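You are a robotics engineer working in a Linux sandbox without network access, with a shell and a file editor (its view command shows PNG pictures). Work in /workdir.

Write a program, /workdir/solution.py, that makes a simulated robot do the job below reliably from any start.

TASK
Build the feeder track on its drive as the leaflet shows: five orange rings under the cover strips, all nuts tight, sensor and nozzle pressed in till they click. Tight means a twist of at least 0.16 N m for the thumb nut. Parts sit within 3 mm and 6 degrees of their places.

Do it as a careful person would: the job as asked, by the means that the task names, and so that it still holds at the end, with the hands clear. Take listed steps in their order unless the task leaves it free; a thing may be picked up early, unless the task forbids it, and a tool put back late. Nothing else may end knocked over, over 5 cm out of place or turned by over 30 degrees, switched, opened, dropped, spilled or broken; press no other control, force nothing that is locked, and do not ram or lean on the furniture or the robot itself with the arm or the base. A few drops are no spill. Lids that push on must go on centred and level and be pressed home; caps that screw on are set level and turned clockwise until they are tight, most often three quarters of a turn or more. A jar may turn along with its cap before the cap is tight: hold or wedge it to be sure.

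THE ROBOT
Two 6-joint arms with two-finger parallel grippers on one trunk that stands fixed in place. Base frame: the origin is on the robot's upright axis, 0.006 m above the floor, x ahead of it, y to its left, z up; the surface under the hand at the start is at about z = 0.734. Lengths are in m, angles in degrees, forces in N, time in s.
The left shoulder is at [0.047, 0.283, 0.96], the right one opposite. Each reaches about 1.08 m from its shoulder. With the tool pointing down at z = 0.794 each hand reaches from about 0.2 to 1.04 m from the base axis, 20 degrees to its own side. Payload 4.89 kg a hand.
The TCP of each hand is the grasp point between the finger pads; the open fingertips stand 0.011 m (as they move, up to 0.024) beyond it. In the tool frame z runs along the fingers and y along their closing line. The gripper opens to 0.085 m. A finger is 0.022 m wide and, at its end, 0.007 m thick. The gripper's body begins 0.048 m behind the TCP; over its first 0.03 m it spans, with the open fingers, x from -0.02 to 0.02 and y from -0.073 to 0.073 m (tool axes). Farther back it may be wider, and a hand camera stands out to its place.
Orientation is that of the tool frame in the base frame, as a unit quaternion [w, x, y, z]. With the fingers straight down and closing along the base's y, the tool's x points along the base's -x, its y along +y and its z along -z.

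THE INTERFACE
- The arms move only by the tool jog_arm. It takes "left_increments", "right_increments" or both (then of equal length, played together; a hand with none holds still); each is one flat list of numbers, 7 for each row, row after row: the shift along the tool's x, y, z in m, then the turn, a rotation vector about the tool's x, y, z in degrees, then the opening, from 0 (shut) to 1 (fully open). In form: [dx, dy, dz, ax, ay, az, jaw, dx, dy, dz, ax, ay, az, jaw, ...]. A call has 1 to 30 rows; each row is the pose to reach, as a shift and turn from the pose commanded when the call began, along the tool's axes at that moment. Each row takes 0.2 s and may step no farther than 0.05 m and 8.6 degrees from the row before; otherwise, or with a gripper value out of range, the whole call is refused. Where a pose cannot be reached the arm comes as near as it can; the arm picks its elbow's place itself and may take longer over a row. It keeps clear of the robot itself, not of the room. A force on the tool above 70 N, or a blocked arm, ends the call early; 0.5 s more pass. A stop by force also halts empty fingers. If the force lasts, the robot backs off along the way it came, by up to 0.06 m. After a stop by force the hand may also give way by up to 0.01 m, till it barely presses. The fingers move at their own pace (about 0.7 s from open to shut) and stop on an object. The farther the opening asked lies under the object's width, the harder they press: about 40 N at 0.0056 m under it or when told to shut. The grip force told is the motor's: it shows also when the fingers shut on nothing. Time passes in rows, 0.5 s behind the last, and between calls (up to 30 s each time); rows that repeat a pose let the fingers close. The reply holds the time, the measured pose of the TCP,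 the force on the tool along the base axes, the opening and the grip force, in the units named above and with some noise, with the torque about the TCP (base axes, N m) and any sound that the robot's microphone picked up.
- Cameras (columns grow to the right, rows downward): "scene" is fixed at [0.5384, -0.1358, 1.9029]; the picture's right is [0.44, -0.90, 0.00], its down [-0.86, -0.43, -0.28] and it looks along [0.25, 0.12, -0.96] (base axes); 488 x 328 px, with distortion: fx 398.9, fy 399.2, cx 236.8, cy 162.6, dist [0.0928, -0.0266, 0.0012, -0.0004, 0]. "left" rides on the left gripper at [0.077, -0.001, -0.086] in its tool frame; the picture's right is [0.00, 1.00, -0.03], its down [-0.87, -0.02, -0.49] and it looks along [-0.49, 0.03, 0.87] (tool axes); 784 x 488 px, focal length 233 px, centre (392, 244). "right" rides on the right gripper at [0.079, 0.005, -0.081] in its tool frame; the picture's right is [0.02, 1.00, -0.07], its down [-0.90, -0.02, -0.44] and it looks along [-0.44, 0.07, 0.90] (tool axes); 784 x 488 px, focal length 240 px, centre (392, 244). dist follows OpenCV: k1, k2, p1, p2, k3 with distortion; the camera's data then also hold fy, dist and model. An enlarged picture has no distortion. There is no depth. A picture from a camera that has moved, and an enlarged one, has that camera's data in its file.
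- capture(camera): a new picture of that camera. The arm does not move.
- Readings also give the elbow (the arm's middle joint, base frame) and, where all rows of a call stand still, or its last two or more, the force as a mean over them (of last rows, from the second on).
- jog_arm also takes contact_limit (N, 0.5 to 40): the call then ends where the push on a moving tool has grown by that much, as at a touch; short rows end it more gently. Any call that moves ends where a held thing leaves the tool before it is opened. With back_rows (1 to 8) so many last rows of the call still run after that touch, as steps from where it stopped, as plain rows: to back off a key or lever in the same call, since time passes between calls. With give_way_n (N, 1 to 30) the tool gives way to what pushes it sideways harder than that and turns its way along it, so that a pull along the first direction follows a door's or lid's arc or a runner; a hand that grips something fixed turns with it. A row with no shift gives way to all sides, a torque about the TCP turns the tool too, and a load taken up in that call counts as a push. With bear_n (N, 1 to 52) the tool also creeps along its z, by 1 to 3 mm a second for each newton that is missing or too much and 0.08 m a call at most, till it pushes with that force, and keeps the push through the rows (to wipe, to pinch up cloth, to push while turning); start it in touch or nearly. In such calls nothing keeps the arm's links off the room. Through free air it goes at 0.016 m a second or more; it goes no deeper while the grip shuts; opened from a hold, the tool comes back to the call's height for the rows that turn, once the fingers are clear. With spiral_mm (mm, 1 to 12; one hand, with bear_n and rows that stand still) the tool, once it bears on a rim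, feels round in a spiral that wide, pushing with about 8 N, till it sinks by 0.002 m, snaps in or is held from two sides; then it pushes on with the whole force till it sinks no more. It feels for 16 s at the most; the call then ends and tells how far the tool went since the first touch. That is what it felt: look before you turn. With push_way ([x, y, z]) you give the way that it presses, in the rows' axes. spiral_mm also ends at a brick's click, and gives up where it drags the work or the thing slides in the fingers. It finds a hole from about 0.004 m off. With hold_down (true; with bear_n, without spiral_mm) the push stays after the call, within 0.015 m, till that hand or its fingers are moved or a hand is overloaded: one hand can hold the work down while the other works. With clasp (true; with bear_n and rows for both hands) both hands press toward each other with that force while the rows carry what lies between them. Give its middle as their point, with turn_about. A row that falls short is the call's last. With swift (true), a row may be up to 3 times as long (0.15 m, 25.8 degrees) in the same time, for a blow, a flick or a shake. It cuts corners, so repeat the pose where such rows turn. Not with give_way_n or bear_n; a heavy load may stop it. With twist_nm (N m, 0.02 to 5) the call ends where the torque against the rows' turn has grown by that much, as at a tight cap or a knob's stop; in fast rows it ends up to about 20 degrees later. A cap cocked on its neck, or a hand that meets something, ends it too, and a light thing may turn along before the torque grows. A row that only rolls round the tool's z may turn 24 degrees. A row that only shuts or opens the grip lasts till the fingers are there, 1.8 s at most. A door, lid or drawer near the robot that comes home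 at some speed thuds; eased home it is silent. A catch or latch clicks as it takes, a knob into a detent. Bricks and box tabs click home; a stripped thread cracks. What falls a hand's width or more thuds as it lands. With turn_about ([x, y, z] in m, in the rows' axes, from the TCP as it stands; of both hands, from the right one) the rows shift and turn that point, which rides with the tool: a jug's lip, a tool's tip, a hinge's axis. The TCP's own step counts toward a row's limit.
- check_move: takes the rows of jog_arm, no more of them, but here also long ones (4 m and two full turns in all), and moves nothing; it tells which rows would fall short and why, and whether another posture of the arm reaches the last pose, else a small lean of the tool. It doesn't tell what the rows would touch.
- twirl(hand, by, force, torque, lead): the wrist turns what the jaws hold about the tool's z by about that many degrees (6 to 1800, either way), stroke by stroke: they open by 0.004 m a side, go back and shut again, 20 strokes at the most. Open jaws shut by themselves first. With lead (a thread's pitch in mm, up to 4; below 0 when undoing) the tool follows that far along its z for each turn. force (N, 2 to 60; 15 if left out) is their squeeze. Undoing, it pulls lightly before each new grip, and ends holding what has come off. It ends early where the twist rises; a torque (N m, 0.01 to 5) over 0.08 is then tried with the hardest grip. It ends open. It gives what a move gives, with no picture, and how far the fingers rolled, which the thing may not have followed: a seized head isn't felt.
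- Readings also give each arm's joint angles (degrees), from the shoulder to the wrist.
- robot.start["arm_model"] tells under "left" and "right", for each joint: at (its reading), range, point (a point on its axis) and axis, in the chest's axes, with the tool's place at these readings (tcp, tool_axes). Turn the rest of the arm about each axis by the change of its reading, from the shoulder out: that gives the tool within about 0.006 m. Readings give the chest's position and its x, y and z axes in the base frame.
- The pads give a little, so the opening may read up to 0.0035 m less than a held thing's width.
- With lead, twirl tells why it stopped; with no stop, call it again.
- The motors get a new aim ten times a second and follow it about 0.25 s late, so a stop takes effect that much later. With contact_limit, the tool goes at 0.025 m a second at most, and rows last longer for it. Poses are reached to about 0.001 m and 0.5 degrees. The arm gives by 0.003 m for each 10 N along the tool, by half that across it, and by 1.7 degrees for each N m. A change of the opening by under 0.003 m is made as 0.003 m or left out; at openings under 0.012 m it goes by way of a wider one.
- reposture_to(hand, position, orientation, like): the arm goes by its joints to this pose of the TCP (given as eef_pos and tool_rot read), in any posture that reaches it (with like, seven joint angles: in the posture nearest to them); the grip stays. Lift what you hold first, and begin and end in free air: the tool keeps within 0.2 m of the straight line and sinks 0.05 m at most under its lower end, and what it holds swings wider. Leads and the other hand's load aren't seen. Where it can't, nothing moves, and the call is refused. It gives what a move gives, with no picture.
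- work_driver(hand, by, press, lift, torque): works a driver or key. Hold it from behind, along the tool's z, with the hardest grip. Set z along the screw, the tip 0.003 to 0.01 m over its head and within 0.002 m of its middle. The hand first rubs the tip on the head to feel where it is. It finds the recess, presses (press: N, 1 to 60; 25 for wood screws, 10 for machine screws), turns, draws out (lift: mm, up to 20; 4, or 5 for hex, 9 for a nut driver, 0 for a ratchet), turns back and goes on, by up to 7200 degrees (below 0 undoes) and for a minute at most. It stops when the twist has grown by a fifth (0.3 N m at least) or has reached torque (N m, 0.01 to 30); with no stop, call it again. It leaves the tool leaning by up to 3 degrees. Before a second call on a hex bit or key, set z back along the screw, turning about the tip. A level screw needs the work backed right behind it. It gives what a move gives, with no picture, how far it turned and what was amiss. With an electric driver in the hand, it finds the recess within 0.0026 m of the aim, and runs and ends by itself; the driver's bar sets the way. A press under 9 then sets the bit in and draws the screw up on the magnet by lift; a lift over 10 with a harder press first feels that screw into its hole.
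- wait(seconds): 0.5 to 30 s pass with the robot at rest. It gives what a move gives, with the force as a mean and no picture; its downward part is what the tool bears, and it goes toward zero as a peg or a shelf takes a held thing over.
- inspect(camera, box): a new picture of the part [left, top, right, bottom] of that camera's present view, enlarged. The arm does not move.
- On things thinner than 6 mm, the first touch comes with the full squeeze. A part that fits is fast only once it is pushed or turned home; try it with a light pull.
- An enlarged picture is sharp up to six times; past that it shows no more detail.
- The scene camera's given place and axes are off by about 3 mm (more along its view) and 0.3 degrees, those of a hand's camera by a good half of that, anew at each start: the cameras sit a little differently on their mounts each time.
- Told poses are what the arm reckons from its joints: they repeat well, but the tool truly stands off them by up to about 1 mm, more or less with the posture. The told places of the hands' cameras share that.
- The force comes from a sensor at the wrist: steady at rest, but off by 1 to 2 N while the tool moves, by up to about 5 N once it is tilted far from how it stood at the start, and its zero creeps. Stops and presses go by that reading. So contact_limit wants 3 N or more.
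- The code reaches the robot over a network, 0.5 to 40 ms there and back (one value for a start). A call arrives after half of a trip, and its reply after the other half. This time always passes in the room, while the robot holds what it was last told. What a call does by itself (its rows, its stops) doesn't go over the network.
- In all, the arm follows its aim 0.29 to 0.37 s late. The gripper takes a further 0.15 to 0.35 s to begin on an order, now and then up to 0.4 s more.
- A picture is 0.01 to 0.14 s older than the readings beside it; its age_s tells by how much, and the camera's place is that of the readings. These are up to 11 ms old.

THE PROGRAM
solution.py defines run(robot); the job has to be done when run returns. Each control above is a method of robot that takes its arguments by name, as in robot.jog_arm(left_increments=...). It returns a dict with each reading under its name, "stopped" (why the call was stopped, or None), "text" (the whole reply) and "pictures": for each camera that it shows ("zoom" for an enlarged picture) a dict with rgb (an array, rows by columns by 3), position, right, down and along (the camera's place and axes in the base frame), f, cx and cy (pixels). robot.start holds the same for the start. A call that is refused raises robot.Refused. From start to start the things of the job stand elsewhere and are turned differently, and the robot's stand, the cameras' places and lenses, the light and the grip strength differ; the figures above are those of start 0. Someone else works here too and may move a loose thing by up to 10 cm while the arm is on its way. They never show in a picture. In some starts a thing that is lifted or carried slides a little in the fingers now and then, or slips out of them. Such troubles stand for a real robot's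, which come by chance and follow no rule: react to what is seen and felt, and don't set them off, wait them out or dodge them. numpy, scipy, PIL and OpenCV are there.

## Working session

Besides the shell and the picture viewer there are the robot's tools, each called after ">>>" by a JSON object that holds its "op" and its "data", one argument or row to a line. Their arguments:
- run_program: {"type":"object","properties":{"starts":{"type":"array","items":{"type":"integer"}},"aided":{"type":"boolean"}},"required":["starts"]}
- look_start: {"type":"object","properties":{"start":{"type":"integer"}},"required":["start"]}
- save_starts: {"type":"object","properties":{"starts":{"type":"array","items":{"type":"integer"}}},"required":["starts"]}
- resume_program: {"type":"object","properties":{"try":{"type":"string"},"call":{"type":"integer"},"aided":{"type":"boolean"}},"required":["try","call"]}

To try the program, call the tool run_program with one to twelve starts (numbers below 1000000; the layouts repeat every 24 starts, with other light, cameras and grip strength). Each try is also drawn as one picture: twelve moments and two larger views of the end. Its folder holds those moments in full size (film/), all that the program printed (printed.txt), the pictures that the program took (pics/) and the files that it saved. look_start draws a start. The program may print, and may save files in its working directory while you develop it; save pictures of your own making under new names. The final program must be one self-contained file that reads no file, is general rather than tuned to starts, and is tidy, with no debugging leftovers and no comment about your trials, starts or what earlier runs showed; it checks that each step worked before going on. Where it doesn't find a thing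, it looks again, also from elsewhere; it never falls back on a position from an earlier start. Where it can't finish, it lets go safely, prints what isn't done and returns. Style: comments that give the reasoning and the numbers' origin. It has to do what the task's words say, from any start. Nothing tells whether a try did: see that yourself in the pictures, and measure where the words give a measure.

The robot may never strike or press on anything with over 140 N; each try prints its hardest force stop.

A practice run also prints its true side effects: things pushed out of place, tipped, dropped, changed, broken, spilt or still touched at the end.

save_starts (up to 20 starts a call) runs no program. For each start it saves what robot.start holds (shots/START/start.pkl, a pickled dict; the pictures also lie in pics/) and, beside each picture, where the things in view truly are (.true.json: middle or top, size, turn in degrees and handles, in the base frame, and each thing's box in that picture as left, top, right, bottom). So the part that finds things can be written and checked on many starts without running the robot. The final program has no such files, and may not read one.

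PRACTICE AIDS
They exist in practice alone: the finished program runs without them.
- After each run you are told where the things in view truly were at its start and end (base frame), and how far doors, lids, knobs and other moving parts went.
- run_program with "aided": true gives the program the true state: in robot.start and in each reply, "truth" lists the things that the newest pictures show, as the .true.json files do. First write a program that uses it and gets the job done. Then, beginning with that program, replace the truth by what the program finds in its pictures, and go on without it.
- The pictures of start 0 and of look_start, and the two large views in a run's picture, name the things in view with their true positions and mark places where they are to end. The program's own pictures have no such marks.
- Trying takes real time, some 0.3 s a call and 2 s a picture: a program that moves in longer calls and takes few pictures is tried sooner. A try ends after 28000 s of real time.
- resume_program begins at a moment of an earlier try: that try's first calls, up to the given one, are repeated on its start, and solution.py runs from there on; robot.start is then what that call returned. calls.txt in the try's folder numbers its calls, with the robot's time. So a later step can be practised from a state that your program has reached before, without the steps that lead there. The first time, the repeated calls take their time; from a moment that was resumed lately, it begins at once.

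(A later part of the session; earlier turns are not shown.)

```bash
cd /workdir && cat src/60_scene.py src/70_grips.py
```

```text
# ----------------------------------------------------------------------------------------------
# The scene: what lies where, and moving and looking among it
# ----------------------------------------------------------------------------------------------

class Scene:
    def __init__(self, robot):
        self.robot = robot
        self.hands = [Hand(robot, "left"), Hand(robot, "right")]
        self.busy = set(self.hands)     # the hands that are not parked
        self.table = 0.75               # a safe guess, for the first moves only
        self.drive = self.leaflet = self.table_edge = None
        self.loose = []                 # parts, racks and holder, in the base frame
        self.built = []                 # parts on the drive, in the drive's frame
        self.cluttered = None           # a chart, and where on it the table is not bare
        self.failures = []              # tool poses at which something went wrong
        self.phantoms = []              # finds that a closer look did not bear out

    @property
    def scale(self):
        return self.drive.scale

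    def assembly(self):
        body = Thing("drive body", self.scale, self.drive.T)
        return [self.drive, body] + [part.at(self.drive.T @ part.T) for part in self.built]

    def things(self):
        return (self.assembly() if self.drive else []) + self.loose

    def relief(self, margin, without=None):
        things = [thing for thing in self.things() + [self.leaflet] if thing and thing is not without]
        return Relief(self.table, things, margin)

    # ------------------------------------------------------------------------------ moving

    def travel(self, hand, goal, stride=0.04):
        """Moves through free air, no higher than need be: a part that slips then falls less far."""
        for other in self.busy - {hand}:
            self.park(other)
        self.busy = {hand}
        self.fly(hand, goal, stride)

    def fly(self, hand, goal, stride=0.04):
        def hump(needs):
            needs = ndimage.maximum_filter1d(np.maximum(needs, 0), 3)
            return np.minimum(np.maximum.accumulate(needs), np.maximum.accumulate(needs[::-1])[::-1])

        hand.take_bearings()
        # A part that nobody has seen yet, or that has been moved, may stand 30 mm high.
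        relief, path = Relief(self.table + 0.02, self.things(), 0.015), hand.sweep(hand.aim, goal)
        for _ in range(2):
            if self.leaflet:
                backs = hump([0.012 - self.leaflet_gap(hand.skin(T)) for T in path])
                path = [shift(-back * self.leaflet.T[:3, 1]) @ T for back, T in zip(backs, path)]
            lifts = hump([0.018 - relief.headroom(hand.skin(T)) for T in path])
            path = [hand.within_reach(raised(T, lift)) for lift, T in zip(lifts, path)]
        # Straight up and straight down at the ends, as far as the arm's reach allows.
        up, down = ([hand.within_reach(raised(end, share * (top[2, 3] - end[2, 3]))) for share in (0.3, 0.7)]
                    for end, top in ((hand.aim, path[0]), (goal, path[-1])))
        if not hand.move(*up, *path, *down[::-1], goal, stride=stride) or apart(hand.pose, goal)[0] > 0.01:
            raise Trouble(f"the {hand.side} arm stopped on its way: {hand.reply['stopped']}")

    def leaflet_gap(self, points):
        x, y, z = apply(inverse(self.leaflet.T), points).T
        return np.where((abs(x) < 0.25) & (z < 0.32), z / np.tan(np.radians(62)) - y, 1).min()

    def park(self, hand):
        """Before its own shoulder a hand is out of the other's way and clear of the table."""
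        self.fly(hand, shift(0.45, 0.5 if hand.side == "left" else -0.5, self.table + 0.3) @ POINTING_DOWN)
        self.busy.discard(hand)

    def hand_near(self, point):
        return self.hands[int(point[1] < 0)]

    def hand_for(self, point):
        """The hand that is at work, if the point is well within its sight, or else the nearer one."""
        for hand in self.busy:
            if Posture(hand.side, shift(point) @ POINTING_DOWN).stretch < LONGEST_STRETCH + 0.05:
                return hand
        return self.hand_near(point)

    # ------------------------------------------------------------------------------ looking

    def viewpoint(self, hand, point, distance, sight):
        """A tool pose from which the camera sees the point along about that line of sight."""
        outward, yaw, options = hand.outward(point), yaw_of(hand.aim), []
        for lean, turned in itertools.product(range(-10, 41, 10), range(-180, 180, 15)):
            R = attitude(leaning(outward, lean), yaw + turned)
            for slant, farther in itertools.product(range(-20, 46, 5), (1, 1.25, 1.6)):
                ray = unit(unit(sight) + np.tan(np.radians(slant)) * outward)
                x, y, z = ray @ R[:3, :3]
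                ahead, aside = np.degrees(np.arctan2([-x, y], z))
                if -2 < ahead < 32 and abs(aside) < 35:     # where no finger is in the picture
                    cost = (abs(slant) + 30 * farther + 0.08 * abs(turned) + 0.2 * abs(lean)
                            + 0.2 * abs(ahead - 12) + 0.05 * abs(aside))
                    eye = point - farther * distance * ray
                    options.append((cost, pose(R[:3, :3], eye - R[:3, :3] @ hand.mount[:3, 3])))
        poses = np.array([T for _, T in sorted(options, key=lambda option: option[0])])
        relief = self.relief(0.015)
        walls = Relief(self.table, self.assembly() if self.drive else [], 0.004)
        for T in poses[Posture(hand.side, poses).feasible(0.002)]:
            ray = np.linspace(point, apply(T, hand.mount[:3, 3]), 30)
            in_sight = walls.headroom(ray) > 0 or walls.headroom(ray[:1]) <= 0
            if in_sight and relief.headroom(hand.skin(T)) > 0.018:
                return T
        raise Trouble(f"the {hand.side} camera cannot get a view of {np.round(point, 2)}")

    def look(self, hand, point, distance, sight=-Z):
        self.travel(hand, self.viewpoint(hand, np.asarray(point), distance, sight))

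    def overview(self, points):
        """Wide pictures from 0.35 m over the points, one arm's first."""
        views = []
        for point in sorted(points, key=lambda point: self.hand_near(point) not in self.busy):
            hand = self.hand_near(point)
            beyond = Posture(hand.side, shift(point) @ POINTING_DOWN).stretch - LONGEST_STRETCH
            point = point - max(beyond - 0.17, 0) * hand.outward(point)
            self.look(hand, point, 0.35)
            if hand.grey is None:
                hand.mount = true_mount(hand.finger_pictures(), hand.told_mount)
            views.append(hand.view(point, 0.21))
            if hand.grey is None:
                hand.grey = np.median(views[-1].rgb[::4, ::4], axis=(0, 1))
        return views

    def find_the_drive(self):
        views = []
        for x, ys in ((0.83, (0.26, 0.08)), (0.7, (0.15, 0.45)), (0.95, (0.45, 0.15))):
            views += self.overview([(x, side * y, self.table) for y in ys for side in (1, -1)])
            score, drive = find_drive(views)
            log("drive", round(score, 2), drive.scale, drive.T[:3, 3])  #DEV
            if score > 0.62:
                self.drive, self.table = drive, drive.corners[:, 2].min()
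                return views
        raise Trouble("the drive is nowhere to be seen")

    def table_points(self, rows, columns):
        """Points on the table in the drive's axes, in a snaking order."""
        return [apply(self.drive.T, [x, y, self.table - self.drive.T[2, 3]])
                for n, y in enumerate(rows) for x in columns[::-1 if n % 2 else 1]]

    def survey(self):
        for hand in self.hands:
            self.park(hand)
        views = self.find_the_drive()
        views += self.overview(self.table_points((0.21, 0, -0.21), np.linspace(-0.44, 0.44, 5)))
        chart, yaw = Chart(views), heading(self.drive.T[:3, 0])
        edges = chart.edges(self.table)
        along, across, _ = np.moveaxis(apply(inverse(self.drive.T), chart.points(self.table)), -1, 0)

        bare = (abs(along) < 0.45) & (abs(across) < 0.2) & (cv2.blur(abs(edges), (31, 31)) < 0.05)
        for hand in self.hands:
            pixels = [(view, view.project(chart.points(self.table)[bare][::7])) for view in views if view.hand is hand]
            hand.grey = np.median(np.vstack([view.rgb[tuple(np.int32(at[view.shows(at)]).T[::-1])]
                                             for view, at in pixels]), axis=0)

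        turns = yaw + np.arange(-25, 25, 0.5)
        foot = chart.border(edges, chart.shade(self.table, "pale") * (across > 0.1) * (abs(along) < 0.6), 0.452, turns)
        self.leaflet = Thing("leaflet", 1, raised(foot, self.table))
        in_front = (across < -0.12) & (abs(along) < 0.6)
        self.table_edge = chart.border(edges * in_front, np.full(edges.shape, 0.5, np.float32), 0.8, turns)
        points = chart.points(self.table)
        on_table = (abs(along) < 0.5) & (abs(across) < 0.33) & (apply(inverse(self.table_edge), points)[..., 1] > 0.02)
        self.cluttered = Chart([]), ~on_table | (cv2.blur(abs(chart.edges(self.table + 0.01)), (9, 9)) > 0.06)
        for kind in KINDS:
            self.loose += [thing for score, thing in self.search(kind, KINDS[kind].count, chart) if score > 0.7]
        dev_survey(self, chart)  #DEV

    def search(self, kind, count, chart):
        """Matches of a kind on the table and its racks, apart from the things already known."""
        points = chart.points(self.table)
        x, y, _ = np.moveaxis(apply(inverse(self.leaflet.T), points), -1, 0)
        allowed = ((y < 0) | (abs(x) > 0.24)) & (apply(inverse(self.table_edge), points)[..., 1] > -0.06)
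        allowed &= abs(apply(inverse(self.drive.T), points)[..., 0]) < 0.64
        # Parts lie on the table, on a rack's board (6 mm) or on its battens (14 mm).
        floors = self.table + np.array([0] if kind in ("big rack", "ring rack", "holder") else [0.002, 0.012])
        return find_things(kind, count, self.scale, chart, floors, allowed, self.things(), self.phantoms)

    def search_track(self, kind, chart):
        """Matches of a kind that has fallen onto the drive or onto what is built there."""
        x, y, _ = np.moveaxis(apply(inverse(self.drive.T), chart.points(self.table)), -1, 0)
        allowed, top = (abs(x) < 0.13) & (abs(y) < 0.045), self.drive.T[2, 3]
        return [match for floors in ([0.003, 0.013], [0.022, 0.032]) for match in
                find_things(kind, 1, self.scale, chart, top + np.array(floors), allowed, self.things(), self.phantoms)]

    def look_for(self, kind, point):
        """Finds a part that has been moved or dropped: round where it was last, then everywhere."""
        point = np.array([*point[:2], self.table])
        around = [point + apply(turn(Z, degrees), 0.09 * X) for degrees in (45, 135, 225, 315)]
        views, matches = [], []
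        for points in (around, self.table_points((-0.25, -0.08, 0.12), np.linspace(-0.53, 0.53, 6))):
            views += self.overview(points)
            chart = Chart(views)
            matches += self.search(kind, 1, chart)
            if all(score < 0.92 for score, _ in matches):
                matches += self.search_track(kind, chart)
            dev_chart(self, chart, [thing for _, thing in matches])  #DEV
            if any(score > 0.75 for score, _ in matches):
                break
        # A part that leans on something matches only half as well; the closer look will tell.
        score, part = max(matches, key=lambda match: match[0], default=(0, None))
        if score > 0.4:
            log("look_for", kind, score, part.middle, "from", point, dev_err(part))  #DEV
            part.is_fresh = True
            self.loose.append(part)

    def stopovers(self, part, kept_free=()):
        """Poses on bare table in which a part may be let go, and how far (mm) it topples down from each."""
        chart, cluttered = self.cluttered
        points = chart.points(self.table)
        others = [thing for thing in (*self.things(), self.leaflet, *kept_free) if thing is not part]
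        taken = cluttered | (Relief(self.table, others, 0.01).under(points) > self.table + MM)
        free = ndimage.distance_transform_edt(~taken) * chart.cell
        ways = [(lie, height, 0) for lie in KINDS[part.kind].lies for height in ((0, 6) if part.kind == "bed" else (0,))]
        ways += [((X, tilt), fall, fall) for tilt in TOPPLES.get(part.kind, ()) for fall in (1, 5, 9, 18, 30)]
        lying = [(resting(part.kind, part.scale, turn(Z, yaw) @ turn(*lie), (0, 0, height * MM)), fall)
                 for lie, height, fall in ways for yaw in range(0, 360, 15)]
        # Roomy spots near the part and well within an arm's reach come first.
        merit = (np.minimum(free, part.shape.size[0] / 2 + 0.05) - 0.05 * np.linalg.norm(points - part.middle, axis=-1)
                 - 0.3 * np.maximum(np.linalg.norm(abs(points[..., :2]) - abs(ARM_BASE[:2]), axis=-1) - 0.82, 0))
        found, spots = [], 0
        for _ in range(60):
            spot, count = points[np.unravel_index(merit.argmax(), merit.shape)], len(found)
            for thing, fall in lying:
                cells = (apply(thing.T, thing.shape.skin)[:, :2] + spot[:2] - chart.low) / chart.cell
                if ndimage.map_coordinates(free, cells.T[::-1], order=0).min() > 0.012:
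                    found.append((shift(spot) @ thing.T, fall))
            spots += len(found) > count
            if spots == 5:
                break
            merit[np.linalg.norm(points - spot, axis=-1) < (0.12 if len(found) > count else 0.03)] = -1
        # Long parts may also go across the big rack's battens.
        relief = Relief(self.table, [thing for thing in others if thing.kind != "big rack"], 0.015)
        for rack in [t for t in self.loose if t.kind == "big rack" and part.shape.is_long]:
            for x, yaw in itertools.product(np.arange(-0.09, 0.1, 0.015), (75, 90, 105, 255, 270, 285)):
                T = rack.T @ shift(x, 0, rack.shape.high[2]) @ turn(Z, yaw)
                if relief.under(apply(T, part.shape.skin)).max() < self.table + MM:
                    found.append((T, 0))
        return [T for T, _ in found], np.array([fall for _, fall in found])


# ----------------------------------------------------------------------------------------------
# Choosing a grip that works both where a part lies and where it has to go
# ----------------------------------------------------------------------------------------------

# A pinch, in the part's frame and in mm: the closing line, the way the fingers point, the width,
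# the spots that may come between the pads, how far the tips may pass them (best first), and the
# steepest slant of the fingers with which the part can still be built in.
Pinch = collections.namedtuple("Pinch", "across toward width spots depths slant")
BLOCK_PINCHES = [Pinch(X, -Z, 19.8, [(0, 0, 22)], (9, 6, 3), 55), Pinch(Y, -Z, 31.7, [(0, 0, 24)], (5, 3), 55)]
PINCHES = {
    "bed": [Pinch(Y, -Z, 59, [(x, 0, 4) for x in (0, -9, 9, -18, 18)], (9, 6, 3, 1), 35),
            Pinch(Y, -Z, 59, [(x, 0, 4) for x in (-34, 34, -50, 50)], (6, 3, 1), -1)],
    "rail": [Pinch(Y, -Z, 12.8, [(x, 0, 5.5) for x in (0, -12, 12, -24, 24)], (4.2, 3, 1.5), 25),
             Pinch(Y, -Z, 12.8, [(x, 0, 5.5) for x in (-45, 45, -70, 70, -95, 95)], (4.2, 1.5), -1)]
    + [Pinch(Z, side * Y, 9, [(x, 0, 4.5) for x in (0, -30, 30, -60, 60, -90, 90)], (5, 2, -1), -1)
       for side in (-1, 1)],
    "strip": [Pinch(Y, -Z, 2.8, [(0, 7, 11)], (6.5, 4), 30),
              Pinch(Z, -Y, 3, [(x, 6, 1.5) for x in (-28, 28, -48, 48, -68, 68)], (4, 2.5), -1),
              Pinch(Z, Y, 3, [(x, -3, 1.5) for x in (0, -35, 35, -68, 68)], (5, 3), -1),
              Pinch(Y, -Z, 16.8, [(x, 0, 2) for x in (-35, 35, -68, 68)], (1.2,), -1)],
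    "stop": BLOCK_PINCHES,
    "air": BLOCK_PINCHES,
    "ring": [Pinch(X, -Z, 31.9, [(0, 0, 3.5)], (1.5, 0.5), 12)],
    "nut": [Pinch(X, -Z, 21.6, [(0, 0, 12)], (6, 4, 2), 50)],
    "nozzle": [Pinch(X, -Z, 13.8, [(0, 0, z) for z in (30, 33)], (7, 5, 3, 1), 55)],
    "sensor": [Pinch(X, -Z, 13.8, [(0, 0, z) for z in (29, 32, 35)], (7, 5, 3, 1), 55)],
}
SLANTS = [0, 3, 6, 9, 12, 16, *range(20, 181, 5)]

# Let go at one of these tilts, a part falls upright: its centroid is then inside its lowest edge.
TOPPLES = {"ring": (60, 70), "strip": (-60, 60, 67), "rail": (-45, 45)}

# The tool's pose in the part's frame, whether the part can be built in when held so, and by how
# much the fingers may come short of that pose and still hold it.
Hold = collections.namedtuple("Hold", "cost width tool builds spare")
# The tool's pose for taking the part, and the pose that the part is to be brought into.
Plan = collections.namedtuple("Plan", "cost hand hold take goal")


def bites(shape, tool, width):
    """Whether the hand would meet the part anywhere but with its pads."""
    points = apply(tool, np.vstack(hand_skin(round(width / MM) + 1)))
    points = points[((points > shape.low) & (points < shape.high)).all(1)]
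    return any((solid.depth(points) < 0).any() for solid in shape.solids)


@functools.lru_cache(None)
def holds(kind, scale):
    found, k, shape = [], scale * MM, kit_shape(kind, scale)
    for number, pinch in enumerate(PINCHES[kind]):
        slants = sorted({side * slant for slant in SLANTS for side in (-1, 1) if slant <= 40 or not shape.is_long})
        for side, slant in itertools.product((-1, 1), slants):
            y = side * pinch.across
            R = turn(y, slant) @ pose(np.c_[np.cross(y, pinch.toward), y, pinch.toward])
            asides = (0, -4, 4, -7, 7, -9, 9) if slant % 90 and not shape.is_long else (0,)
            for spot, depth, aside in itertools.product(pinch.spots, pinch.depths, asides):
                cost = (2 * number + 0.2 * (abs(spot[0]) + abs(spot[2] - pinch.spots[0][2]))
                        + 3 * pinch.depths.index(depth) + 0.6 * abs(aside) + 8 * (abs(aside) > 7))
                tool = shift(k * np.array(spot)) @ R @ shift(aside * MM, 0, k * depth - fingertip(k * pinch.width))
                if not bites(shape, tool, k * pinch.width):
                    spare = k * (depth - min(pinch.depths) + 2)
                    found.append(Hold(cost, k * pinch.width, tool, abs(slant) <= pinch.slant, spare))
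    return found


def twins(kind, T):
    """The poses in which a part looks just as it does in this one."""
    return [T @ turn(Z, degrees) for degrees in range(0, 360, KINDS[kind].period or 10)]


def backed(T, distance):
    """A tool pose drawn back as steeply as the gap between its fingers allows."""
    return shift(distance * unit(Z - T[2, 1] * T[:3, 1])) @ T


class Room:
    """Tells whether the hand fits in somewhere."""

    def __init__(self, scene, without=None):
        self.fine, self.coarse = scene.relief(1 * MM, without), scene.relief(7 * MM, without)
        self.table, self.failures = scene.table, scene.failures

    def fits(self, hand, T, *openings):
        skins = [hand_skin(round(opening / MM)) for opening in openings]
        return (hand.reaches(T)
                and all(self.fine.headroom(apply(T, fingers)) > 0.6 * MM for fingers, _ in skins)
                and self.coarse.headroom(apply(T, skins[-1][1])) > 5 * MM
                and self.coarse.headroom(arm_skin(hand.side, T)) > 10 * MM)

    def grips(self, hand, T, width):
        return self.fits(hand, T, width, open_for(width))

    def costs(self, hand, tools, widths):
        """For tool poses (holds by poses): how awkward each is, infinite where it plainly fails."""
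        posture = Posture(hand.side, tools)
        tilt = np.degrees(np.arccos(np.clip(-tools[..., 2, 2], -1, 1)))
        costs = (0.2 * tilt + (tilt / 12) ** 2 + np.maximum(abs(posture.roll) - 120, 0) / 25
                 + 100 * np.maximum(posture.stretch - 0.78, 0)
                 + 250 * np.maximum(self.table + 0.17 - ARM_BASE[2] - posture.wrist[..., 2], 0))
        costs[~posture.feasible() | (tilt > 70)] = np.inf
        at = np.nonzero(np.isfinite(costs))
        tools, widths = tools[at], widths[at[0]]

        def heights(relief, points):
            points = points @ np.swapaxes(tools[:, :3, :3], 1, 2) + tools[:, None, :3, 3]
            return (points[..., 2] - relief.under(points)).min(1, initial=1)

        corners = np.array([(x, y, 1) for x in (-1, 1) for y in (-1, 1)])
        pads = np.c_[0 * widths, widths / 2 + FINGER_GAP, fingertip(widths)][:, None]
        tips = corners * (pads + [0.011, 0.007, 0])
        body = np.hstack([corners * (pads + [0.0195, 0.013, -0.046]), corners * (pads + [0.014, 0.031, -0.055]),
                          corners * (0 * pads + [0.034, 0.028, -0.068]) + [0.082, 0, 0]])
        wrist = 0 * pads + [0, 0, -0.19]
        meets = ((heights(self.fine, tips) < 0.6 * MM) | (heights(self.coarse, body) < 5 * MM)
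                 | (heights(self.coarse, wrist) < 0.07))
        costs[at] += np.where(meets, np.inf, 2 * (heights(self.coarse, tips) < 0))
        for T in self.failures:
            is_near = np.linalg.norm(tools[:, :3, 3] - T[:3, 3], axis=1) < 0.02
            costs[at] += 4 * (is_near & ((tools[:, :3, :3] * T[:3, :3]).sum((1, 2)) > 2.9))
        return costs


class Planner:
    """Finds the grip for a part: straight to its seat, or to a stopover for a better grip."""

    STOPOVER = 25       # what setting a part down and taking it again costs

    def __init__(self, scene, part, start):
        self.scene, self.part, self.room = scene, part, Room(scene, part)
        self.holds = holds(part.kind, part.scale)
        self.own, self.widths, self.tools, self.builds, _ = map(np.array, zip(*self.holds))
        is_round = not KINDS[part.kind].period
        if is_round and abs(start[2, 2]) < 0.95:    # lying: its x is made level, for the pads to close along
            start = start @ turn(Z, heading(start[2, :2]) + 90)
        straight = [T for T in twins(part.kind, start) if not is_round or abs(T[2, 0]) < 0.6]
        # At a price, the shutting fingers may turn a part a little, or roll a long one.
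        nudges = [(0, np.eye(4))]
        if not is_round or abs(start[2, 2]) < 0.95:
            nudges += [(30, turn(Z, degrees)) for degrees in (-7, 7) if part.kind != "bed"]
        if part.shape.is_long:
            nudges += [(3 * abs(degrees), turn(start[:3, 0], degrees)) for degrees in (-4, 4, -8, 8, -13, 13)
                       if abs(degrees) < 9 or part.kind != "bed"]
        middle = apply(start, part.shape.middle)
        self.starts = [about(middle, nudge) @ T for _, nudge in nudges for T in straight]
        self.taking = self.costs(self.starts) + np.repeat([price for price, _ in nudges], len(straight))

    def costs(self, poses):
        """Hands by holds by the part's poses."""
        return np.array([np.hstack([self.room.costs(hand, (T @ self.tools)[:, None], self.widths)
                                    for T in poses]) for hand in self.scene.hands])

    def best(self, starts, taking, goals, giving, surcharges=0):
        """The cheapest pair of ends that stands the close check, and the goal's number.

        Ends that fail the check are struck out."""
        totals = self.own + taking.min(2) + (giving + surcharges).min(2)
        while np.isfinite(totals.min()):
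            h, n = at = np.unravel_index(totals.argmin(), totals.shape)
            hand, hold = self.scene.hands[h], self.holds[n]
            start, goal = taking[at].argmin(), (giving[at] + surcharges).argmin()
            if not self.room.grips(hand, starts[start] @ hold.tool, hold.width):
                taking[h, n, start] = np.inf
            elif not self.room.grips(hand, goals[goal] @ hold.tool, hold.width):
                giving[h, n, goal] = np.inf
            else:
                return Plan(totals[at], hand, hold, starts[start] @ hold.tool, goals[goal]), goal
            totals[at] = hold.cost + taking[at].min() + (giving[at] + surcharges).min()
        return None, None

    def aside(self, kept_free):
        """A plan, or None, that only takes the part out of the way."""
        stops = [T for T, fall in zip(*self.scene.stopovers(self.part, kept_free))
                 if 0 < fall < 10 or angle(T[2, :3], self.part.T[2, :3]) < 20 or T[2, 2] > 0.99]
        return self.best(self.starts, self.taking, stops, self.costs(stops))[0] if stops else None

    def plan(self, seat, lift, stopovers_made):
        """A plan, or None, and whether it leads to the seat, which is entered from so far above."""
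        if np.isinf(self.taking).all():
            return None, False
        seats, toll = twins(self.part.kind, seat), self.STOPOVER * (1 + stopovers_made)
        seating = self.costs(seats) + 0.3 * self.costs([raised(T, lift) for T in seats])
        seating[:, ~self.builds] = np.inf
        if self.part.kind == "ring":    # the fingers have to stand over the rails
            seating[:, :, [abs(T[:3, 0] @ seat[:3, 1]) < 0.99 for T in seats]] = np.inf
        direct, _ = self.best(self.starts, self.taking, seats, seating)
        if direct and direct.cost < toll + 10:
            return direct, True

        stops, falls = self.scene.stopovers(self.part)
        if not stops:
            return direct, True
        goals, giving = seats + stops, np.dstack([seating, self.costs(stops)])
        ends = np.r_[np.zeros(len(seats)), np.where(falls, toll + 10 + falls, np.inf)]
        for _ in range(40):
            # From the seat backward: what it costs to go on from each stopover, by up to two more.
            onward, struck = ends, np.isinf(giving).sum()
            for _ in range(3):
                from_hold = self.own + (giving + onward).min(2)
                onward = np.where(np.isinf(ends), toll + (giving + from_hold[..., None]).min((0, 1)), ends)
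            plan, first = _, n = self.best(self.starts, self.taking, goals, giving, onward)
            # The close check of the way on may strike out what made that stopover cheap.
            for _ in range(3):
                if n is not None and np.isinf(ends[n]):
                    _, n = self.best(goals[n:n + 1], giving[..., n:n + 1], goals, giving, onward)
            if not plan or np.isinf(giving).sum() == struck:
                break
        return plan, bool(plan) and first < len(seats)
```

```bash
cd /workdir && cat src/80_handler.py
```

```text
# ----------------------------------------------------------------------------------------------
# Handling parts: looking at them closely, taking them, setting them down
# ----------------------------------------------------------------------------------------------

CLOSE_REACHES = (2, 1.5, 1, 0.7, 0.5, 0.4)
# In a close picture most of a part's edges show; at its empty place hardly any do.
CERTAIN, PRESENT = 0.7, 0.5
AS_GRIPPED = (0.5, 0.3, 0.5, 1, 1, 1)     # how well a grip tells a part's pose, in mm and degrees


def levelled(thing):
    """The pose, or that of a way to lie on level ground if it is within 1.3 mm of it across the thing."""
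    up = thing.T[2, :3]
    for lie in KINDS[thing.kind].lies:
        ideals = np.array([T[2, :3] for T in twins(thing.kind, turn(*lie))])
        ideal = ideals[(ideals @ up).argmax()]
        if not KINDS[thing.kind].period:
            ideal = np.r_[unit(up[:2]) * np.linalg.norm(ideal[:2]), ideal[2]]
        if np.ptp(thing.shape.corners @ (ideal - up)) < 1.3 * MM:
            return about(thing.middle, swing(thing.T[:3, :3] @ ideal, Z)) @ thing.T
    return thing.T


class Handler(Scene):
    def neighbours(self, thing):
        """The other things that are near enough to hide some of this one."""
        return [other for other in self.things() if other is not thing and "rack" not in other.kind
                and np.linalg.norm(other.middle - thing.middle) < (other.shape.size[0] + thing.shape.size[0]) / 2 + 0.06]

    def examine(self, part):
        """Measures a part from two sides; gives the views. One that has gone is looked for."""
        hand, views, others = self.hand_for(part.middle), [], self.neighbours(part)
        outward = hand.outward(part.middle)
        aside = unit(np.cross(Z, part.T[:3, 0] if part.shape.is_long else outward))
        for side in (-1, 1):
            self.look(hand, part.middle, 0.2 if part.shape.is_long else 0.16, 0.5 * side * aside + 0.25 * outward - Z)
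            views.append(hand.view(part.corners, 0.018))
        foot = [*apply(part.T, part.shape.centroid)[:2], part.corners[:, 2].min()]
        headings = heading(part.T[:3, 0]) + np.arange(0, 360, 180 if part.shape.is_long else 15)
        lying = [part, *ways_to_lie(part.kind, self.scale, foot, np.round(headings))]
        matches = []
        for guesses, offsets, tilt in ((lying, grid(5, 5, 9), 2), (lying, grid(18, 18, 12), 2),
                                       (ways_to_lean(part), grid(6, 6, 9), 10)):
            matches.append(recognise(guesses, views, offsets, others, 0.5, tilt))
            if matches[-1][0] > CERTAIN:
                break
        score, found = max(matches, key=lambda match: match[0])
        log("examine", part.kind, [m[0] for m in matches], np.round((found.middle - part.middle) / MM, 1), "tilt", round(angle(found.T[:3, 2], Z), 1), dev_err(found))  #DEV
        dev_pic("exam", views, [(found.shape, found.T)], part)  #DEV
        was_fresh, part.is_fresh = part.is_fresh, False
        if score < (PRESENT if was_fresh else (PRESENT + CERTAIN) / 2):
            self.loose.remove(part)
            self.phantoms += [part] * was_fresh
            self.look_for(part.kind, part.middle)
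            raise Trouble("the part was not where it had been")
        part.T = levelled(found)
        sunk = -Relief(self.table, [thing for thing in self.loose if "rack" in thing.kind], 0).headroom(part.corners)
        part.T = raised(part.T, max(self.table - part.corners[:, 2].min(), sunk if sunk < 2.5 * MM else 0, 0))
        return views

    def take(self, part, plan, views):
        hand, in_part, others = plan.hand, inverse(part.T) @ plan.take, self.neighbours(part)
        hand.jaw = open_for(plan.hold.width)
        self.travel(hand, hand.within_reach(backed(plan.take, 0.032)))
        views = [view for view in views if view.hand is hand] + [hand.view(part.corners, 0.012)]
        part.T = fit(part.shape, part.T, views, CLOSE_REACHES, (2, 2, 0.8, 0.01, 0.01, 3), blockers=others)
        score = edge_score(part.shape, part.T, views[-1:], 0.5, others)
        log("hover", score, dev_err(part))  #DEV
        dev_pic("hover", views[-1:], [(part.shape, part.T)], part)  #DEV
        if score < 0.8 * PRESENT:
            self.failures.append(plan.take)
            raise Trouble("the part has been moved")
        take = part.T @ in_part
        hand.home_in(hand.within_reach(backed(take, 0.022)))
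        short = hand.approach(take)
        if short < plan.hold.spare:
            if short > 1.2 * MM:    # the tips stand on something, and they swing forward as they shut
                hand.move(raised(hand.pose, fingertip(plan.hold.width) - fingertip(hand.opening) + 0.5 * MM))
            hand.grip(0)
        log("gripped", short, hand.opening, plan.hold.width, hand.force, mmd(inverse(take) @ hand.pose))  #DEV
        if short >= plan.hold.spare or abs(hand.opening - plan.hold.width) > 2 * MM:
            self.failures.append(take)
            raise Trouble("the fingers did not get hold of the part")
        # The pads centre the part between them; along their faces it stays where it was.
        hand.load = part.at(shift(apply(inverse(hand.pose), take[:3, 3]) * [1, 0, 1]) @ inverse(plan.hold.tool))
        hand.origin = hand.carried.T
        self.loose.remove(part)
        lay = min(twins(part.kind, inverse(hand.pose) @ part.T), key=lambda T: apart(T, hand.load.T)[1])
        hand.move(hand.within_reach(raised(hand.aim, 0.02)), stride=0.01)
        if part.shape.is_long and apart(lay, hand.load.T)[1] > 3:   # friction may keep it from turning square
            views = [hand.view(hand.carried.corners, 0.01).from_tool()]
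            fits = [fit(part.shape, between(hand.load.T, lay, share), views, CLOSE_REACHES, AS_GRIPPED)
                    for share in (0, 0.5, 1)]
            log("nudge", apart(lay, hand.load.T)[1], [edge_score(part.shape, T, views, 0.5) for T in fits], [dev_err(part.at(hand.pose @ T)) for T in fits], angle(hand.carried.T[:3, 2], Z))  #DEV
            hand.load.T = max(fits, key=lambda T: edge_score(part.shape, T, views, 0.5))

    def measure_load(self, hand, refine=False):
        """Finds how the part sits in the fingers; tells whether it has slid or turned in them."""
        load, pads = hand.load, Z * (fingertip(hand.opening) - 6 * MM)
        views = [hand.view(hand.carried.corners, 0.01).from_tool()]
        down = unit(-hand.pose[2, :3] * [1, 0, 1])
        frame = np.c_[np.cross(Y, down), Y, down]
        # One picture tells depth poorly, so each freer reading has to suit it clearly better:
        # as gripped, slid downward, or slid and turned anyhow.
        matches = []
        for handicap, sigmas, slides in (
                (0, AS_GRIPPED, [(0, 0, 0)]),
                (0.02, (0.5, 0.3, 4, 1, 1, 1), [(0, z, 0) for z in (0, 3, 6, 9, 12, -3)]),
                (0.06, (3, 0.3, 4, 3, 6, 3), itertools.product((0, -4, 4), (0, 4, 8), (0, -4, 4, -10, 10, -20, 20)))):
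            for x, z, degrees in slides:
                guess = shift(frame @ [x * MM, 0, z * MM]) @ about(pads, turn(Y, degrees)) @ load.T
                T = fit(load.shape, guess, views, CLOSE_REACHES, sigmas, frame)
                matches.append((edge_score(load.shape, T, views, 0.5) - handicap, load.at(T)))
        score, found = max(matches, key=lambda match: match[0])
        log("load" if found is matches[0][1] else "load SLID", score, matches[0][0], np.round(frame.T @ (found.middle - load.middle) * 1000, 2), np.round(rotation_vector(found.T @ inverse(load.T)), 1), dev_err(found.at(hand.pose @ found.T)))  #DEV
        dev_pic("load", views, [(found.shape, found.T)], load)  #DEV
        if score < 0.9 * PRESENT:
            raise Trouble("the part sits askew in the fingers")
        has_slid = found is not matches[0][1]
        if has_slid or refine:
            hand.load = found
        return has_slid

    def put_down(self, hand, goal):
        """Sets the load on the table in this pose, unless something has come to lie there."""
        tool = goal @ inverse(hand.load.T)
        self.travel(hand, hand.within_reach(raised(tool, 0.035)))
        hand.take_bearings()
        short = hand.approach(tool)
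        log("put down", short, mmd(goal))  #DEV
        if short > 8 * MM and not any(apart(T, tool)[0] < 0.02 for T in self.failures):
            self.failures += [tool] * 3
            raise Trouble("something lies where the part was to be set down")
        self.loose.append(hand.let_go())

    def set_aside(self, hand):
        """Sets the load down where that is easiest, however it sits in the fingers."""
        room, part = Room(self), hand.carried
        stops = np.array([T for stop in [hand.origin] + self.stopovers(part)[0] for T in twins(part.kind, stop)])
        for height in (0, 3 * MM, 7 * MM, 15 * MM):     # the tips may stand out beyond the part
            tools = raised(stops, height) @ inverse(hand.load.T)
            costs = room.costs(hand, tools[None], np.array([hand.opening]))[0]
            for n in np.argsort(costs)[:np.isfinite(costs).sum()]:
                if room.grips(hand, tools[n], hand.opening):
                    return self.put_down(hand, raised(stops[n], height))
        return self.put_down(hand, hand.origin)

    def shove_poses(self, part, hand, by):
        """The tool poses between which the shut fingers push a part by so much, or None."""
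        room, crowded, way = Room(self, part), Room(self), unit(by)
        skin, centre = apply(part.T, part.shape.skin), apply(part.T, part.shape.centroid)
        if any(room.fine.headroom(skin + share * by) < -4 * MM for share in np.linspace(0.15, 1, 18)):
            return None
        behind = centre + (((skin - centre) @ way).min() - 4 * MM) * way
        for lean, yaw in itertools.product(range(0, 51, 10), range(0, 360, 90)):
            R = attitude(leaning(hand.outward(centre), lean), heading(way) + yaw)
            tips = apply(R, hand_skin(0)[0])
            tips = tips[tips[:, 2] < tips[:, 2].min() + max(np.ptp(skin[:, 2]) - 2 * MM, MM)]
            front = tips[tips @ way > (tips @ way).max() - 2 * MM].mean(0)
            start = shift(*(behind - front)[:2], 0) @ R
            tips = apply(start, hand_skin(0)[0])
            low = max(skin[:, 2].min() - tips[:, 2].min(), *(-room.fine.headroom(tips + d) for d in (0, by / 2, by)))
            path = [shift(share * (by + 4 * MM * way)) @ raised(start, low + 1.5 * MM) for share in np.linspace(0, 1, 8)]
            if (tips[:, 2].min() + low < centre[2] and crowded.fits(hand, path[0], 0)
                    and all(room.fits(hand, T, 0) for T in path) and hand.reaches(raised(path[0], 0.03))):
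                return path[0], path[-1]
        return None

    def shoves(self, part, plan_from):
        """Shoves (cost, hand, shift, tool poses, parts in the way) after which there is a plan."""
        is_round, hand = not KINDS[part.kind].period, self.hand_near(part.middle)
        stands_round = is_round and abs(part.T[2, 2]) > 0.95
        axis = part.T[:3, 2 if is_round and not stands_round else abs(part.T[2, :3]).argmin()]
        ways = [turn(Z, heading(axis) + degrees)[:3, 0] for degrees in range(0, 360, 45 if stands_round else 90)]
        for distance, way in itertools.product((0.02, 0.05, 0.09), ways):
            by, scene = distance * way, copy.copy(self)
            lane = Relief(self.table, [part.at(shift(share * by) @ part.T) for share in np.linspace(0.2, 1, 9)], 0.013)
            in_way = [other for other in self.loose if other.kind in PINCHES and other is not part
                      and lane.under(apply(other.T, other.shape.skin)).max() > self.table + MM]
            scene.loose = [thing for thing in self.loose if thing not in in_way]
            poses = apply(inverse(self.table_edge), part.middle + by)[1] > 0.03 and scene.shove_poses(part, hand, by)
            plan = poses and plan_from(scene, shift(by) @ part.T)
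            if plan:
                lengthwise = part.shape.is_long * abs(by @ axis)     # which may tip it off its rack
                yield plan.cost + 10 * len(in_way) + 50 * distance + 500 * lengthwise, hand, by, poses, in_way

    def shove(self, part, plan_from):
        """Pushes a part that no grip gets at to where one does, or first takes another out of its way."""
        for _, hand, by, (start, end), in_way in sorted(self.shoves(part, plan_from), key=lambda shove: shove[0]):
            log("shove", part.kind, by, angle(start[:3, 2], -Z), [t.kind for t in in_way])  #DEV
            lane = [part.at(shift(share * by) @ part.T) for share in np.linspace(0, 1.2, 9)]
            if in_way and not all(Planner(self, other, other.T).aside(lane) for other in in_way):
                continue
            for other in in_way:
                views = self.examine(other)
                plan = Planner(self, other, other.T).aside(lane)
                if not plan:
                    raise Trouble("another part is in the way")
                self.take(other, plan, views)
                self.measure_load(plan.hand)
                self.put_down(plan.hand, plan.goal)
            if in_way:
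                return
            hand.jaw = 0
            self.travel(hand, hand.within_reach(raised(start, np.ptp(part.corners[:, 2]) + 0.02)))
            hand.take_bearings()
            if hand.approach(start) > 3 * MM:
                raise Trouble("the fingers do not get behind the part")
            short = hand.approach(raised(end, hand.pose[2, 3] - start[2, 3]), limit=8)
            part.T = shift(by - short * unit(by)) @ part.T
            hand.move(hand.within_reach(shift(-3 * MM * unit(by)) @ hand.aim))
            hand.let_go()
            return
        raise Trouble("no hand can get at the part")

    def empty_hands(self):
        for hand in [hand for hand in self.hands if hand in self.busy]:
            for _ in range(3):
                try:
                    self.set_aside(hand) if hand.load else hand.let_go()
                    break
                except (Trouble, self.robot.Refused) as trouble:
                    print("While letting go:", trouble)

    def recover(self):
        """After trouble: both hands empty and clear, and a dropped part found again."""
        self.empty_hands()
        for hand in self.hands:
            dropped, hand.dropped = hand.dropped, None
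            if dropped:
                self.look_for(dropped.kind, dropped.middle)
```

```bash
cd /workdir && cat src/85_builder.py
```

```text
# ----------------------------------------------------------------------------------------------
# Building
# ----------------------------------------------------------------------------------------------

TIGHT = 0.16        # N m, as the task asks
SAFE_TWIST = 0.35   # the shut pads slip on a nut at about 0.27 N m; a stronger grip stops here


def misfit(part, seat):
    """How far a part is beside and above its seat, and by how many degrees it is turned from it."""
    x, y, z = part.middle - apply(seat, part.shape.middle)
    if KINDS[part.kind].period:
        return np.hypot(x, y), z, min(apart(part.T, T)[1] for T in twins(part.kind, seat))
    return np.hypot(x, y), z, angle(part.T[:3, 2], Z)


class Builder(Handler):
    def measure_drive(self):
        hand, views = self.hand_near(self.drive.middle), []
        for x, y in ((-0.5, 0.7), (-0.5, -0.2), (0.5, -0.2), (0.5, 0.7)):
            self.look(hand, self.drive.T[:3, 3], 0.2, self.drive.T[:3, :3] @ [x, y, -1])
            views.append(hand.view(self.drive.corners, 0.005))
        self.drive = resized(self.drive, views, (3,) + CLOSE_REACHES, (3, 3, 4, 0.01, 0.01, 1), 2)
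        self.table = self.drive.corners[:, 2].min()
        # The labels on the top plate's side, a red STOP and a blue AIR, tell its ends apart.
        labels = np.mgrid[-78:79:2, -27:28:54, -9:-1:2].reshape(3, -1).T
        labels, vote = labels[abs(labels[:, 0]) > 52] * self.scale * MM, 0
        for view in views:
            facing = labels[labels[:, 1] * (apply(inverse(self.drive.T), view.eye)[1] - labels[:, 1]) > 0]
            if len(facing):
                pixels = view.project(apply(self.drive.T, facing))[None]
                vote += view.read(view.shade("red") - view.shade("blue"), pixels)[0] @ np.sign(facing[:, 0])
        log("labels", vote)  #DEV
        if vote < 0:
            self.drive.T = self.drive.T @ turn(Z, 180)
        self.loose = [thing.at(raised(thing.T, self.table - thing.T[2, 3])) if "rack" in thing.kind
                      else Thing(thing.kind, self.scale, thing.T) for thing in self.loose]
        dev_pic("drive", views[:2], [(self.drive.shape, self.drive.T)])  #DEV
        log("drive", self.scale, mmd(self.drive.T), self.table)  #DEV

    def track_shape(self):
        """The drive with all that has been built on it."""
        shapes = [(self.drive.shape, np.eye(4))] + [(part.shape, part.T) for part in self.built]
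        return Shape([solid.moved(T) for shape, T in shapes for solid in shape.solids],
                     [hole.moved(T) for shape, T in shapes for hole in shape.holes])

    def track_pose(self, views):
        """The drive's pose as it shows in these views, with the errors of their arm and posture."""
        return fit(self.track_shape(), self.drive.T, views, CLOSE_REACHES, (1, 1, 0.6, 0.01, 0.01, 0.2))

    def sight_seat(self, step, hand, goal, hover):
        """Looks at the seat from both sides, in the very posture that is to reach it: that takes
        the arm's own errors out. Gives the change to the drive's pose."""
        aside = unit(hover[:3, 1] * [1, 1, 0]) * (hand.opening / 2 + 0.024)
        seat = apply(goal, hand.load.shape.corners * ([0.55, 1, 1] if hand.load.shape.is_long else 1))
        entry = np.c_[seat[:, :2], np.full(len(seat), self.drive.T[2, 3] + step.entry * MM)]
        # The camera of a steeply leant hand would see the seat edge-on.
        hover = raised(hover, max(entry[0, 2] + 0.065 - apply(hover, hand.mount[:3, 3])[2], 0))
        views = []
        for side in sorted((-1, 1), key=lambda side: side * aside @ (hover - hand.pose)[:3, 3]):
            self.travel(hand, self.clear_of_track(hand, shift(side * aside) @ hover))
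            views.append(hand.view(np.vstack([seat, entry]), 0.008))
            views[-1].hidden |= View.grown(views[-1].silhouette(hand.carried.outlines), 10)
        T = self.track_pose(views)
        log("track", edge_score(self.track_shape(), T, views, 0.5), mmd(inverse(self.drive.T) @ T))  #DEV
        dev_pic("guide", views, [(self.track_shape(), T)])  #DEV
        change = T @ inverse(self.drive.T)
        seen = [part.at(T @ part.T) for part in self.built]
        for block in [part for part in seen if part.kind == step.guide]:    # it has play in its socket
            others = [part for part in seen if part is not block]
            found = fit(block.shape, block.T, views, CLOSE_REACHES, (1, 1, 0.3, 0.01, 0.01, 3), blockers=others)
            log("block", edge_score(block.shape, found, views, 0.5, others), mmd(inverse(block.T) @ found))  #DEV
            change = shift((found - block.T)[:3, 3]) @ change
        return change

    def clear_of_track(self, hand, T, gap=0.009):
        relief = self.relief(0.012)
        for _ in range(2):
            T = hand.within_reach(raised(T, max(gap - relief.headroom(hand.skin(T)), 0)))
        return T

    def poses_over(self, point, hand, lean, room, *openings):
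        """The longest run of poses, 6 degrees apart and clockwise, with the fingertips at the point."""
        outward = hand.outward(point)
        middle = attitude(leaning(outward, lean), heading(outward)) @ shift(0, 0, -fingertip(openings[0]))
        poses = [shift(point) @ turn(Z, -degrees) @ middle for degrees in range(-162, 163, 6)]
        runs = itertools.groupby(poses, lambda T: room.fits(hand, T, *openings) and hand.reaches(raised(T, 0.012)))
        return max((list(run) for fits, run in runs if fits), key=len, default=[])

    def tighten(self, nut, seat):
        """Runs a nut down its stud and tightens it, stroke by stroke.

        Where no arm reaches the stud upright, the leaning hand swings round it."""
        width, room = nut.shape.size[0], Room(self, nut)
        options = [(self.poses_over(apply(seat, Z * (4.5 + 0.1 * lean) * MM), hand, lean, room, width, open_for(width)), hand, lean)
                   for lean in (0, 8, 14, 20, 28) for hand in self.hands]
        stroke, hand, lean = max(options, key=lambda o: min(len(o[0]), 40) - 0.3 * o[2] + 5 * (o[1] in self.busy))
        log("stroke", len(stroke) * 6, hand.side, lean)  #DEV
        if len(stroke) < 5:
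            raise Trouble("no hand can turn the nut")
        rows = stroke if lean else stroke[::3]      # a plain roll may go three times as fast
        back = [raised(T, 1.2 * MM) for T in rows[::-1]]    # so each stroke bears down with 3 N
        hand.jaw = open_for(width)
        self.travel(hand, hand.within_reach(raised(back[-1], 0.035)))
        hand.home_in(hand.within_reach(raised(back[-1], 0.024)))
        if hand.approach(back[-1]) > 2 * MM:
            raise Trouble("the fingers do not get round the nut")
        # Six turns bring it down onto the strip. There the pads slip before the thread can suffer.
        for _ in range(int(10 * 60 / len(stroke))):
            free = hand.moment[2]
            hand.grip(0)
            if abs(hand.opening - width) > 2 * MM:
                raise Trouble("the nut is not on its stud")
            hand.play(rows, twist_nm=SAFE_TWIST)
            twist = abs(hand.moment[2] - free)
            log("  stroke", twist, hand.force, hand.reply["stopped"])  #DEV
            hand.grip(open_for(width))
            hand.play(back[np.argmin([apart(T, hand.aim)[1] for T in back]):] + back[-1:])
            if twist > TIGHT / 2:
                break
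        # A slow stroke makes it as tight as the grip allows, and proves the twist on its way.
        slow = [about(seat[:3, 3], turn(Z, -degrees)) @ rows[0] for degrees in range(0, min(6 * len(stroke) - 6, 58), 2)]
        for _ in range(3):
            free = hand.moment[2]
            hand.grip(0)
            hand.play(slow, twist_nm=max(1.15 * TIGHT - (hand.moment[2] - free), 0.05))
            is_tight = "torque" in (hand.reply["stopped"] or "")
            log("  proof", is_tight, apart(hand.pose, rows[0])[1], hand.moment[2] - free)  #DEV
            hand.play(slow[np.argmin([apart(T, hand.aim)[1] for T in slow]):], twist_nm=SAFE_TWIST + TIGHT)
            log("  after", hand.moment[2] - free, hand.reply["stopped"])  #DEV
            hand.grip(open_for(width))
            if is_tight:
                hand.let_go()
                return
            hand.move(back[-1])
        raise Trouble("the nut does not get tight")

    def press_home(self, part):
        """Presses on a part's top with the shut fingers, ever harder, until it clicks."""
        top, room = apply(part.T, Z * part.shape.high[2]), Room(self, part)
        hands = sorted(self.hands, key=lambda hand: hand not in self.busy)
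        for lean, hand in itertools.product(range(0, 31, 2), hands):
            poses = self.poses_over(top, hand, lean, room, 0)
            if poses:
                break
        else:
            raise Trouble("no hand can press on the part")
        touch = poses[len(poses) // 2]
        hand.jaw = 0
        self.travel(hand, hand.within_reach(raised(touch, 0.015)))
        hand.home_in(hand.within_reach(raised(touch, 0.005)))
        hand.approach(raised(touch, -0.012))
        log("touch", (hand.pose - touch)[:3, 3] * 1000)  #DEV
        for push in (15, 28, 40, 52):       # such fits take 5 to 45 N
            hand.play([hand.aim] * 8, bear_n=push, push_way=[float(n) for n in -hand.aim[2, :3]])
            log("press", push, (hand.pose - touch)[:3, 3] * 1000, hand.force)  #DEV
            if self.has_clicked():
                break
        hand.move(hand.within_reach(raised(hand.aim, GIVE * push + 0.01)))
        hand.take_bearings()
        if not self.has_clicked():
            raise Trouble("the part does not click in")

    def has_clicked(self):
        return any("snap" in sound or "click" in sound for hand in self.hands for sound in hand.sounds)

    def mount(self, step, hand, goal, lift):
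        """Lowers the load into its seat. If it stands on the rim, the likeliest other spot is tried."""
        def hover():
            return self.clear_of_track(hand, raised(goal @ inverse(hand.load.T), lift + 0.011))

        def catch(distance):        # chamfers and play take up 0.8 mm at a bore, twice that at a stud
            return np.exp(-(distance / (1.5 if step.entry == STUD_HEIGHT else 0.8)) ** 4)

        goal = self.sight_seat(step, hand, goal, hover()) @ goal
        self.travel(hand, hover())
        self.measure_load(hand, refine=True)
        for other in self.hands:
            other.sounds.clear()
        # Offsets in mm, along the pads and across them; the first is the camera's weak direction.
        across = unit(hand.pose[:3, 1] * [1, 1, 0])
        axes, spots = np.array([np.cross(across, Z), across]), np.mgrid[-3:3.1:0.25, -3:3.1:0.25].reshape(2, -1).T
        chance = prior = np.exp(-0.5 * np.square(spots / [1.1, 0.7]).sum(1))
        catches, relief = catch(np.linalg.norm(spots - spots[:, None], axis=-1)), self.relief(0)
        for _ in range(5 if step.entry == STUD_HEIGHT else 10):
            aim = goal @ inverse(hand.load.T)
            tool = shift(MM * spots[(catches @ chance).argmax()] @ axes) @ aim
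            if (not Posture(hand.side, tool).feasible(-3 * MM)
                    or relief.headroom(apply(aim, np.vstack(hand_skin(round(hand.opening / MM))))) < -2 * MM):
                raise Trouble("the part has slid too far in the fingers")
            over = self.clear_of_track(hand, raised(tool, lift + 0.004), 0.004)
            hand.home_in(over)
            if step.kind == "ring":
                above = self.enter_channel(hand, tool)
            else:
                hand.approach(raised(tool, lift + MM))
                above = hand.set_down(tool[2, 3])
            log("lowered", above / MM, np.round(axes @ (hand.pose - aim)[:3, 3] * 1000, 2), hand.force)  #DEV
            # Once its guides hold it, a part drops the rest of the way or is screwed or pressed down.
            if above < (lift - 3 * MM if step.kind == "nut" or step.guide else np.clip(lift - 4 * MM, 3 * MM, 7 * MM)):
                self.loose.append(hand.let_go().at(goal if step.kind != "nut" and not step.guide else raised(goal, above)))
                return
            chance = chance * (1 - 0.9 * catch(np.linalg.norm(spots - axes @ (hand.pose - aim)[:3, 3] / MM, axis=1)))
            hand.move(hand.within_reach(raised(hand.aim, over[2, 3] - hand.pose[2, 3] + 0.003)), stride=0.005)
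            if self.measure_load(hand):
                chance = prior
        self.failures.append(tool)
        raise Trouble("the part does not go down into its seat")

    def enter_channel(self, hand, tool):
        """Lowers a ring onto the rails and rubs it across them, so that it slips in between."""
        hand.approach(raised(tool, -4 * MM))
        above = hand.pose[2, 3] - tool[2, 3]
        if above > -2 * MM:
            low, across = raised(tool, above - 1.2 * MM), self.drive.T[:3, 1] * MM
            hand.play([shift(y * across) @ low for y in (0, 0, 2.2, 2.2, 0, -2.2, -2.2, 0, 0)])
            log("  rubbed", above / MM, np.round(self.drive.T[:3, :3].T @ (hand.pose - tool)[:3, 3] / MM, 1), hand.force)  #DEV
        return above

    def choose(self, kind, seat):
        """The part to go on with: one that is on the track already, or else the nearest willing one."""
        def parts():
            return [thing for thing in self.loose if thing.kind == kind]

        if not parts():
            self.look_for(kind, self.drive.middle)
        if not parts():
            raise Trouble("the part is nowhere to be seen")
        return min(parts(), key=lambda part: (part.middle[2] < self.table + 0.06, part.troubles,
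                                              np.linalg.norm(part.middle - seat[:3, 3])))

    def advance(self, step, place, stopovers_made):
        """Looks at the step's part and does what comes next for it; tells what that was."""
        part = self.choose(step.kind, self.drive.T @ place)
        lift = (step.entry - step.place[2]) * self.scale * MM
        views = self.examine(part)
        part.troubles += 1
        if part.middle[2] > self.drive.T[2, 3]:
            seat = self.track_pose(views) @ place
            aside, above, degrees = misfit(part, seat)
            log("misfit", aside / MM, above / MM, degrees)  #DEV
            if (step.kind == "nut" or step.guide) and not part.is_fast:
                if aside < 3 * MM and above < lift - 2 * MM and degrees < 12:
                    self.tighten(part, seat) if step.kind == "nut" else self.press_home(part)
                    part.T, part.is_fast = seat, True
                    return "fastened"
            elif np.hypot(aside, above) < 2.5 * MM and degrees < 5:     # the task allows 3 mm and 6 degrees
                self.loose.remove(part)
                return "found in place"
            elif part.is_fast:
                part.is_fast = False
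                raise Trouble("the part is fast but not in its place")

        seat = self.drive.T @ place
        if step.kind == "ring":     # no finger fits between the rails: it is let go as it enters them
            seat, lift = raised(seat, lift - 0.8 * MM), 0
        plan, is_direct = Planner(self, part, part.T).plan(seat, lift + 2 * MM, stopovers_made)
        if not plan:
            self.shove(part, lambda scene, T: Planner(scene, part, T).plan(seat, lift + 2 * MM, stopovers_made)[0])
            return "shoved"
        log("plan", plan.hand.side, is_direct, plan.cost, angle(plan.take[:3, 2], -Z), angle((plan.goal @ plan.hold.tool)[:3, 2], -Z))  #DEV
        self.take(part, plan, views)
        if not is_direct:
            self.measure_load(plan.hand)
            self.put_down(plan.hand, plan.goal)
            return "set down"
        self.mount(step, plan.hand, plan.goal, lift)
        if step.kind == "ring":
            self.loose[-1].T = self.drive.T @ place
        return "mounted"

    def build(self, step):
        """Works on a step until its part is seen in its place."""
        place = shift(self.scale * MM * np.array(step.place)) @ turn(Z, step.yaw)
        done, in_trouble = collections.Counter(), False
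        while not done["found in place"]:
            if done["trouble"] >= 8 or sum(done.values()) >= 24:
                raise Trouble("too many tries have failed")
            try:
                if in_trouble:
                    self.recover()
                done[self.advance(step, place, done["set down"])] += 1
                in_trouble = False
            except (Trouble, self.robot.Refused) as trouble:
                print(f"{step.name}: {trouble}")
                log("TROUBLE", trouble)  #DEV
                done["trouble"] += 1
                in_trouble = True
        self.built.append(Thing(step.kind, self.scale, place))


def run(robot):
    job = Builder(robot)
    try:
        job.survey()
        job.measure_drive()
        for step in STEPS:
            job.build(step)
        print("The feeder track is built.")
    except (Trouble, robot.Refused) as trouble:
        print(f"Given up, as {trouble}. Not done:", ", ".join(step.name for step in STEPS[len(job.built):]))
        job.empty_hands()
    for hand in job.hands:
        try:
            job.park(hand)
        except (Trouble, robot.Refused) as trouble:
            print("Not parked:", trouble)
```

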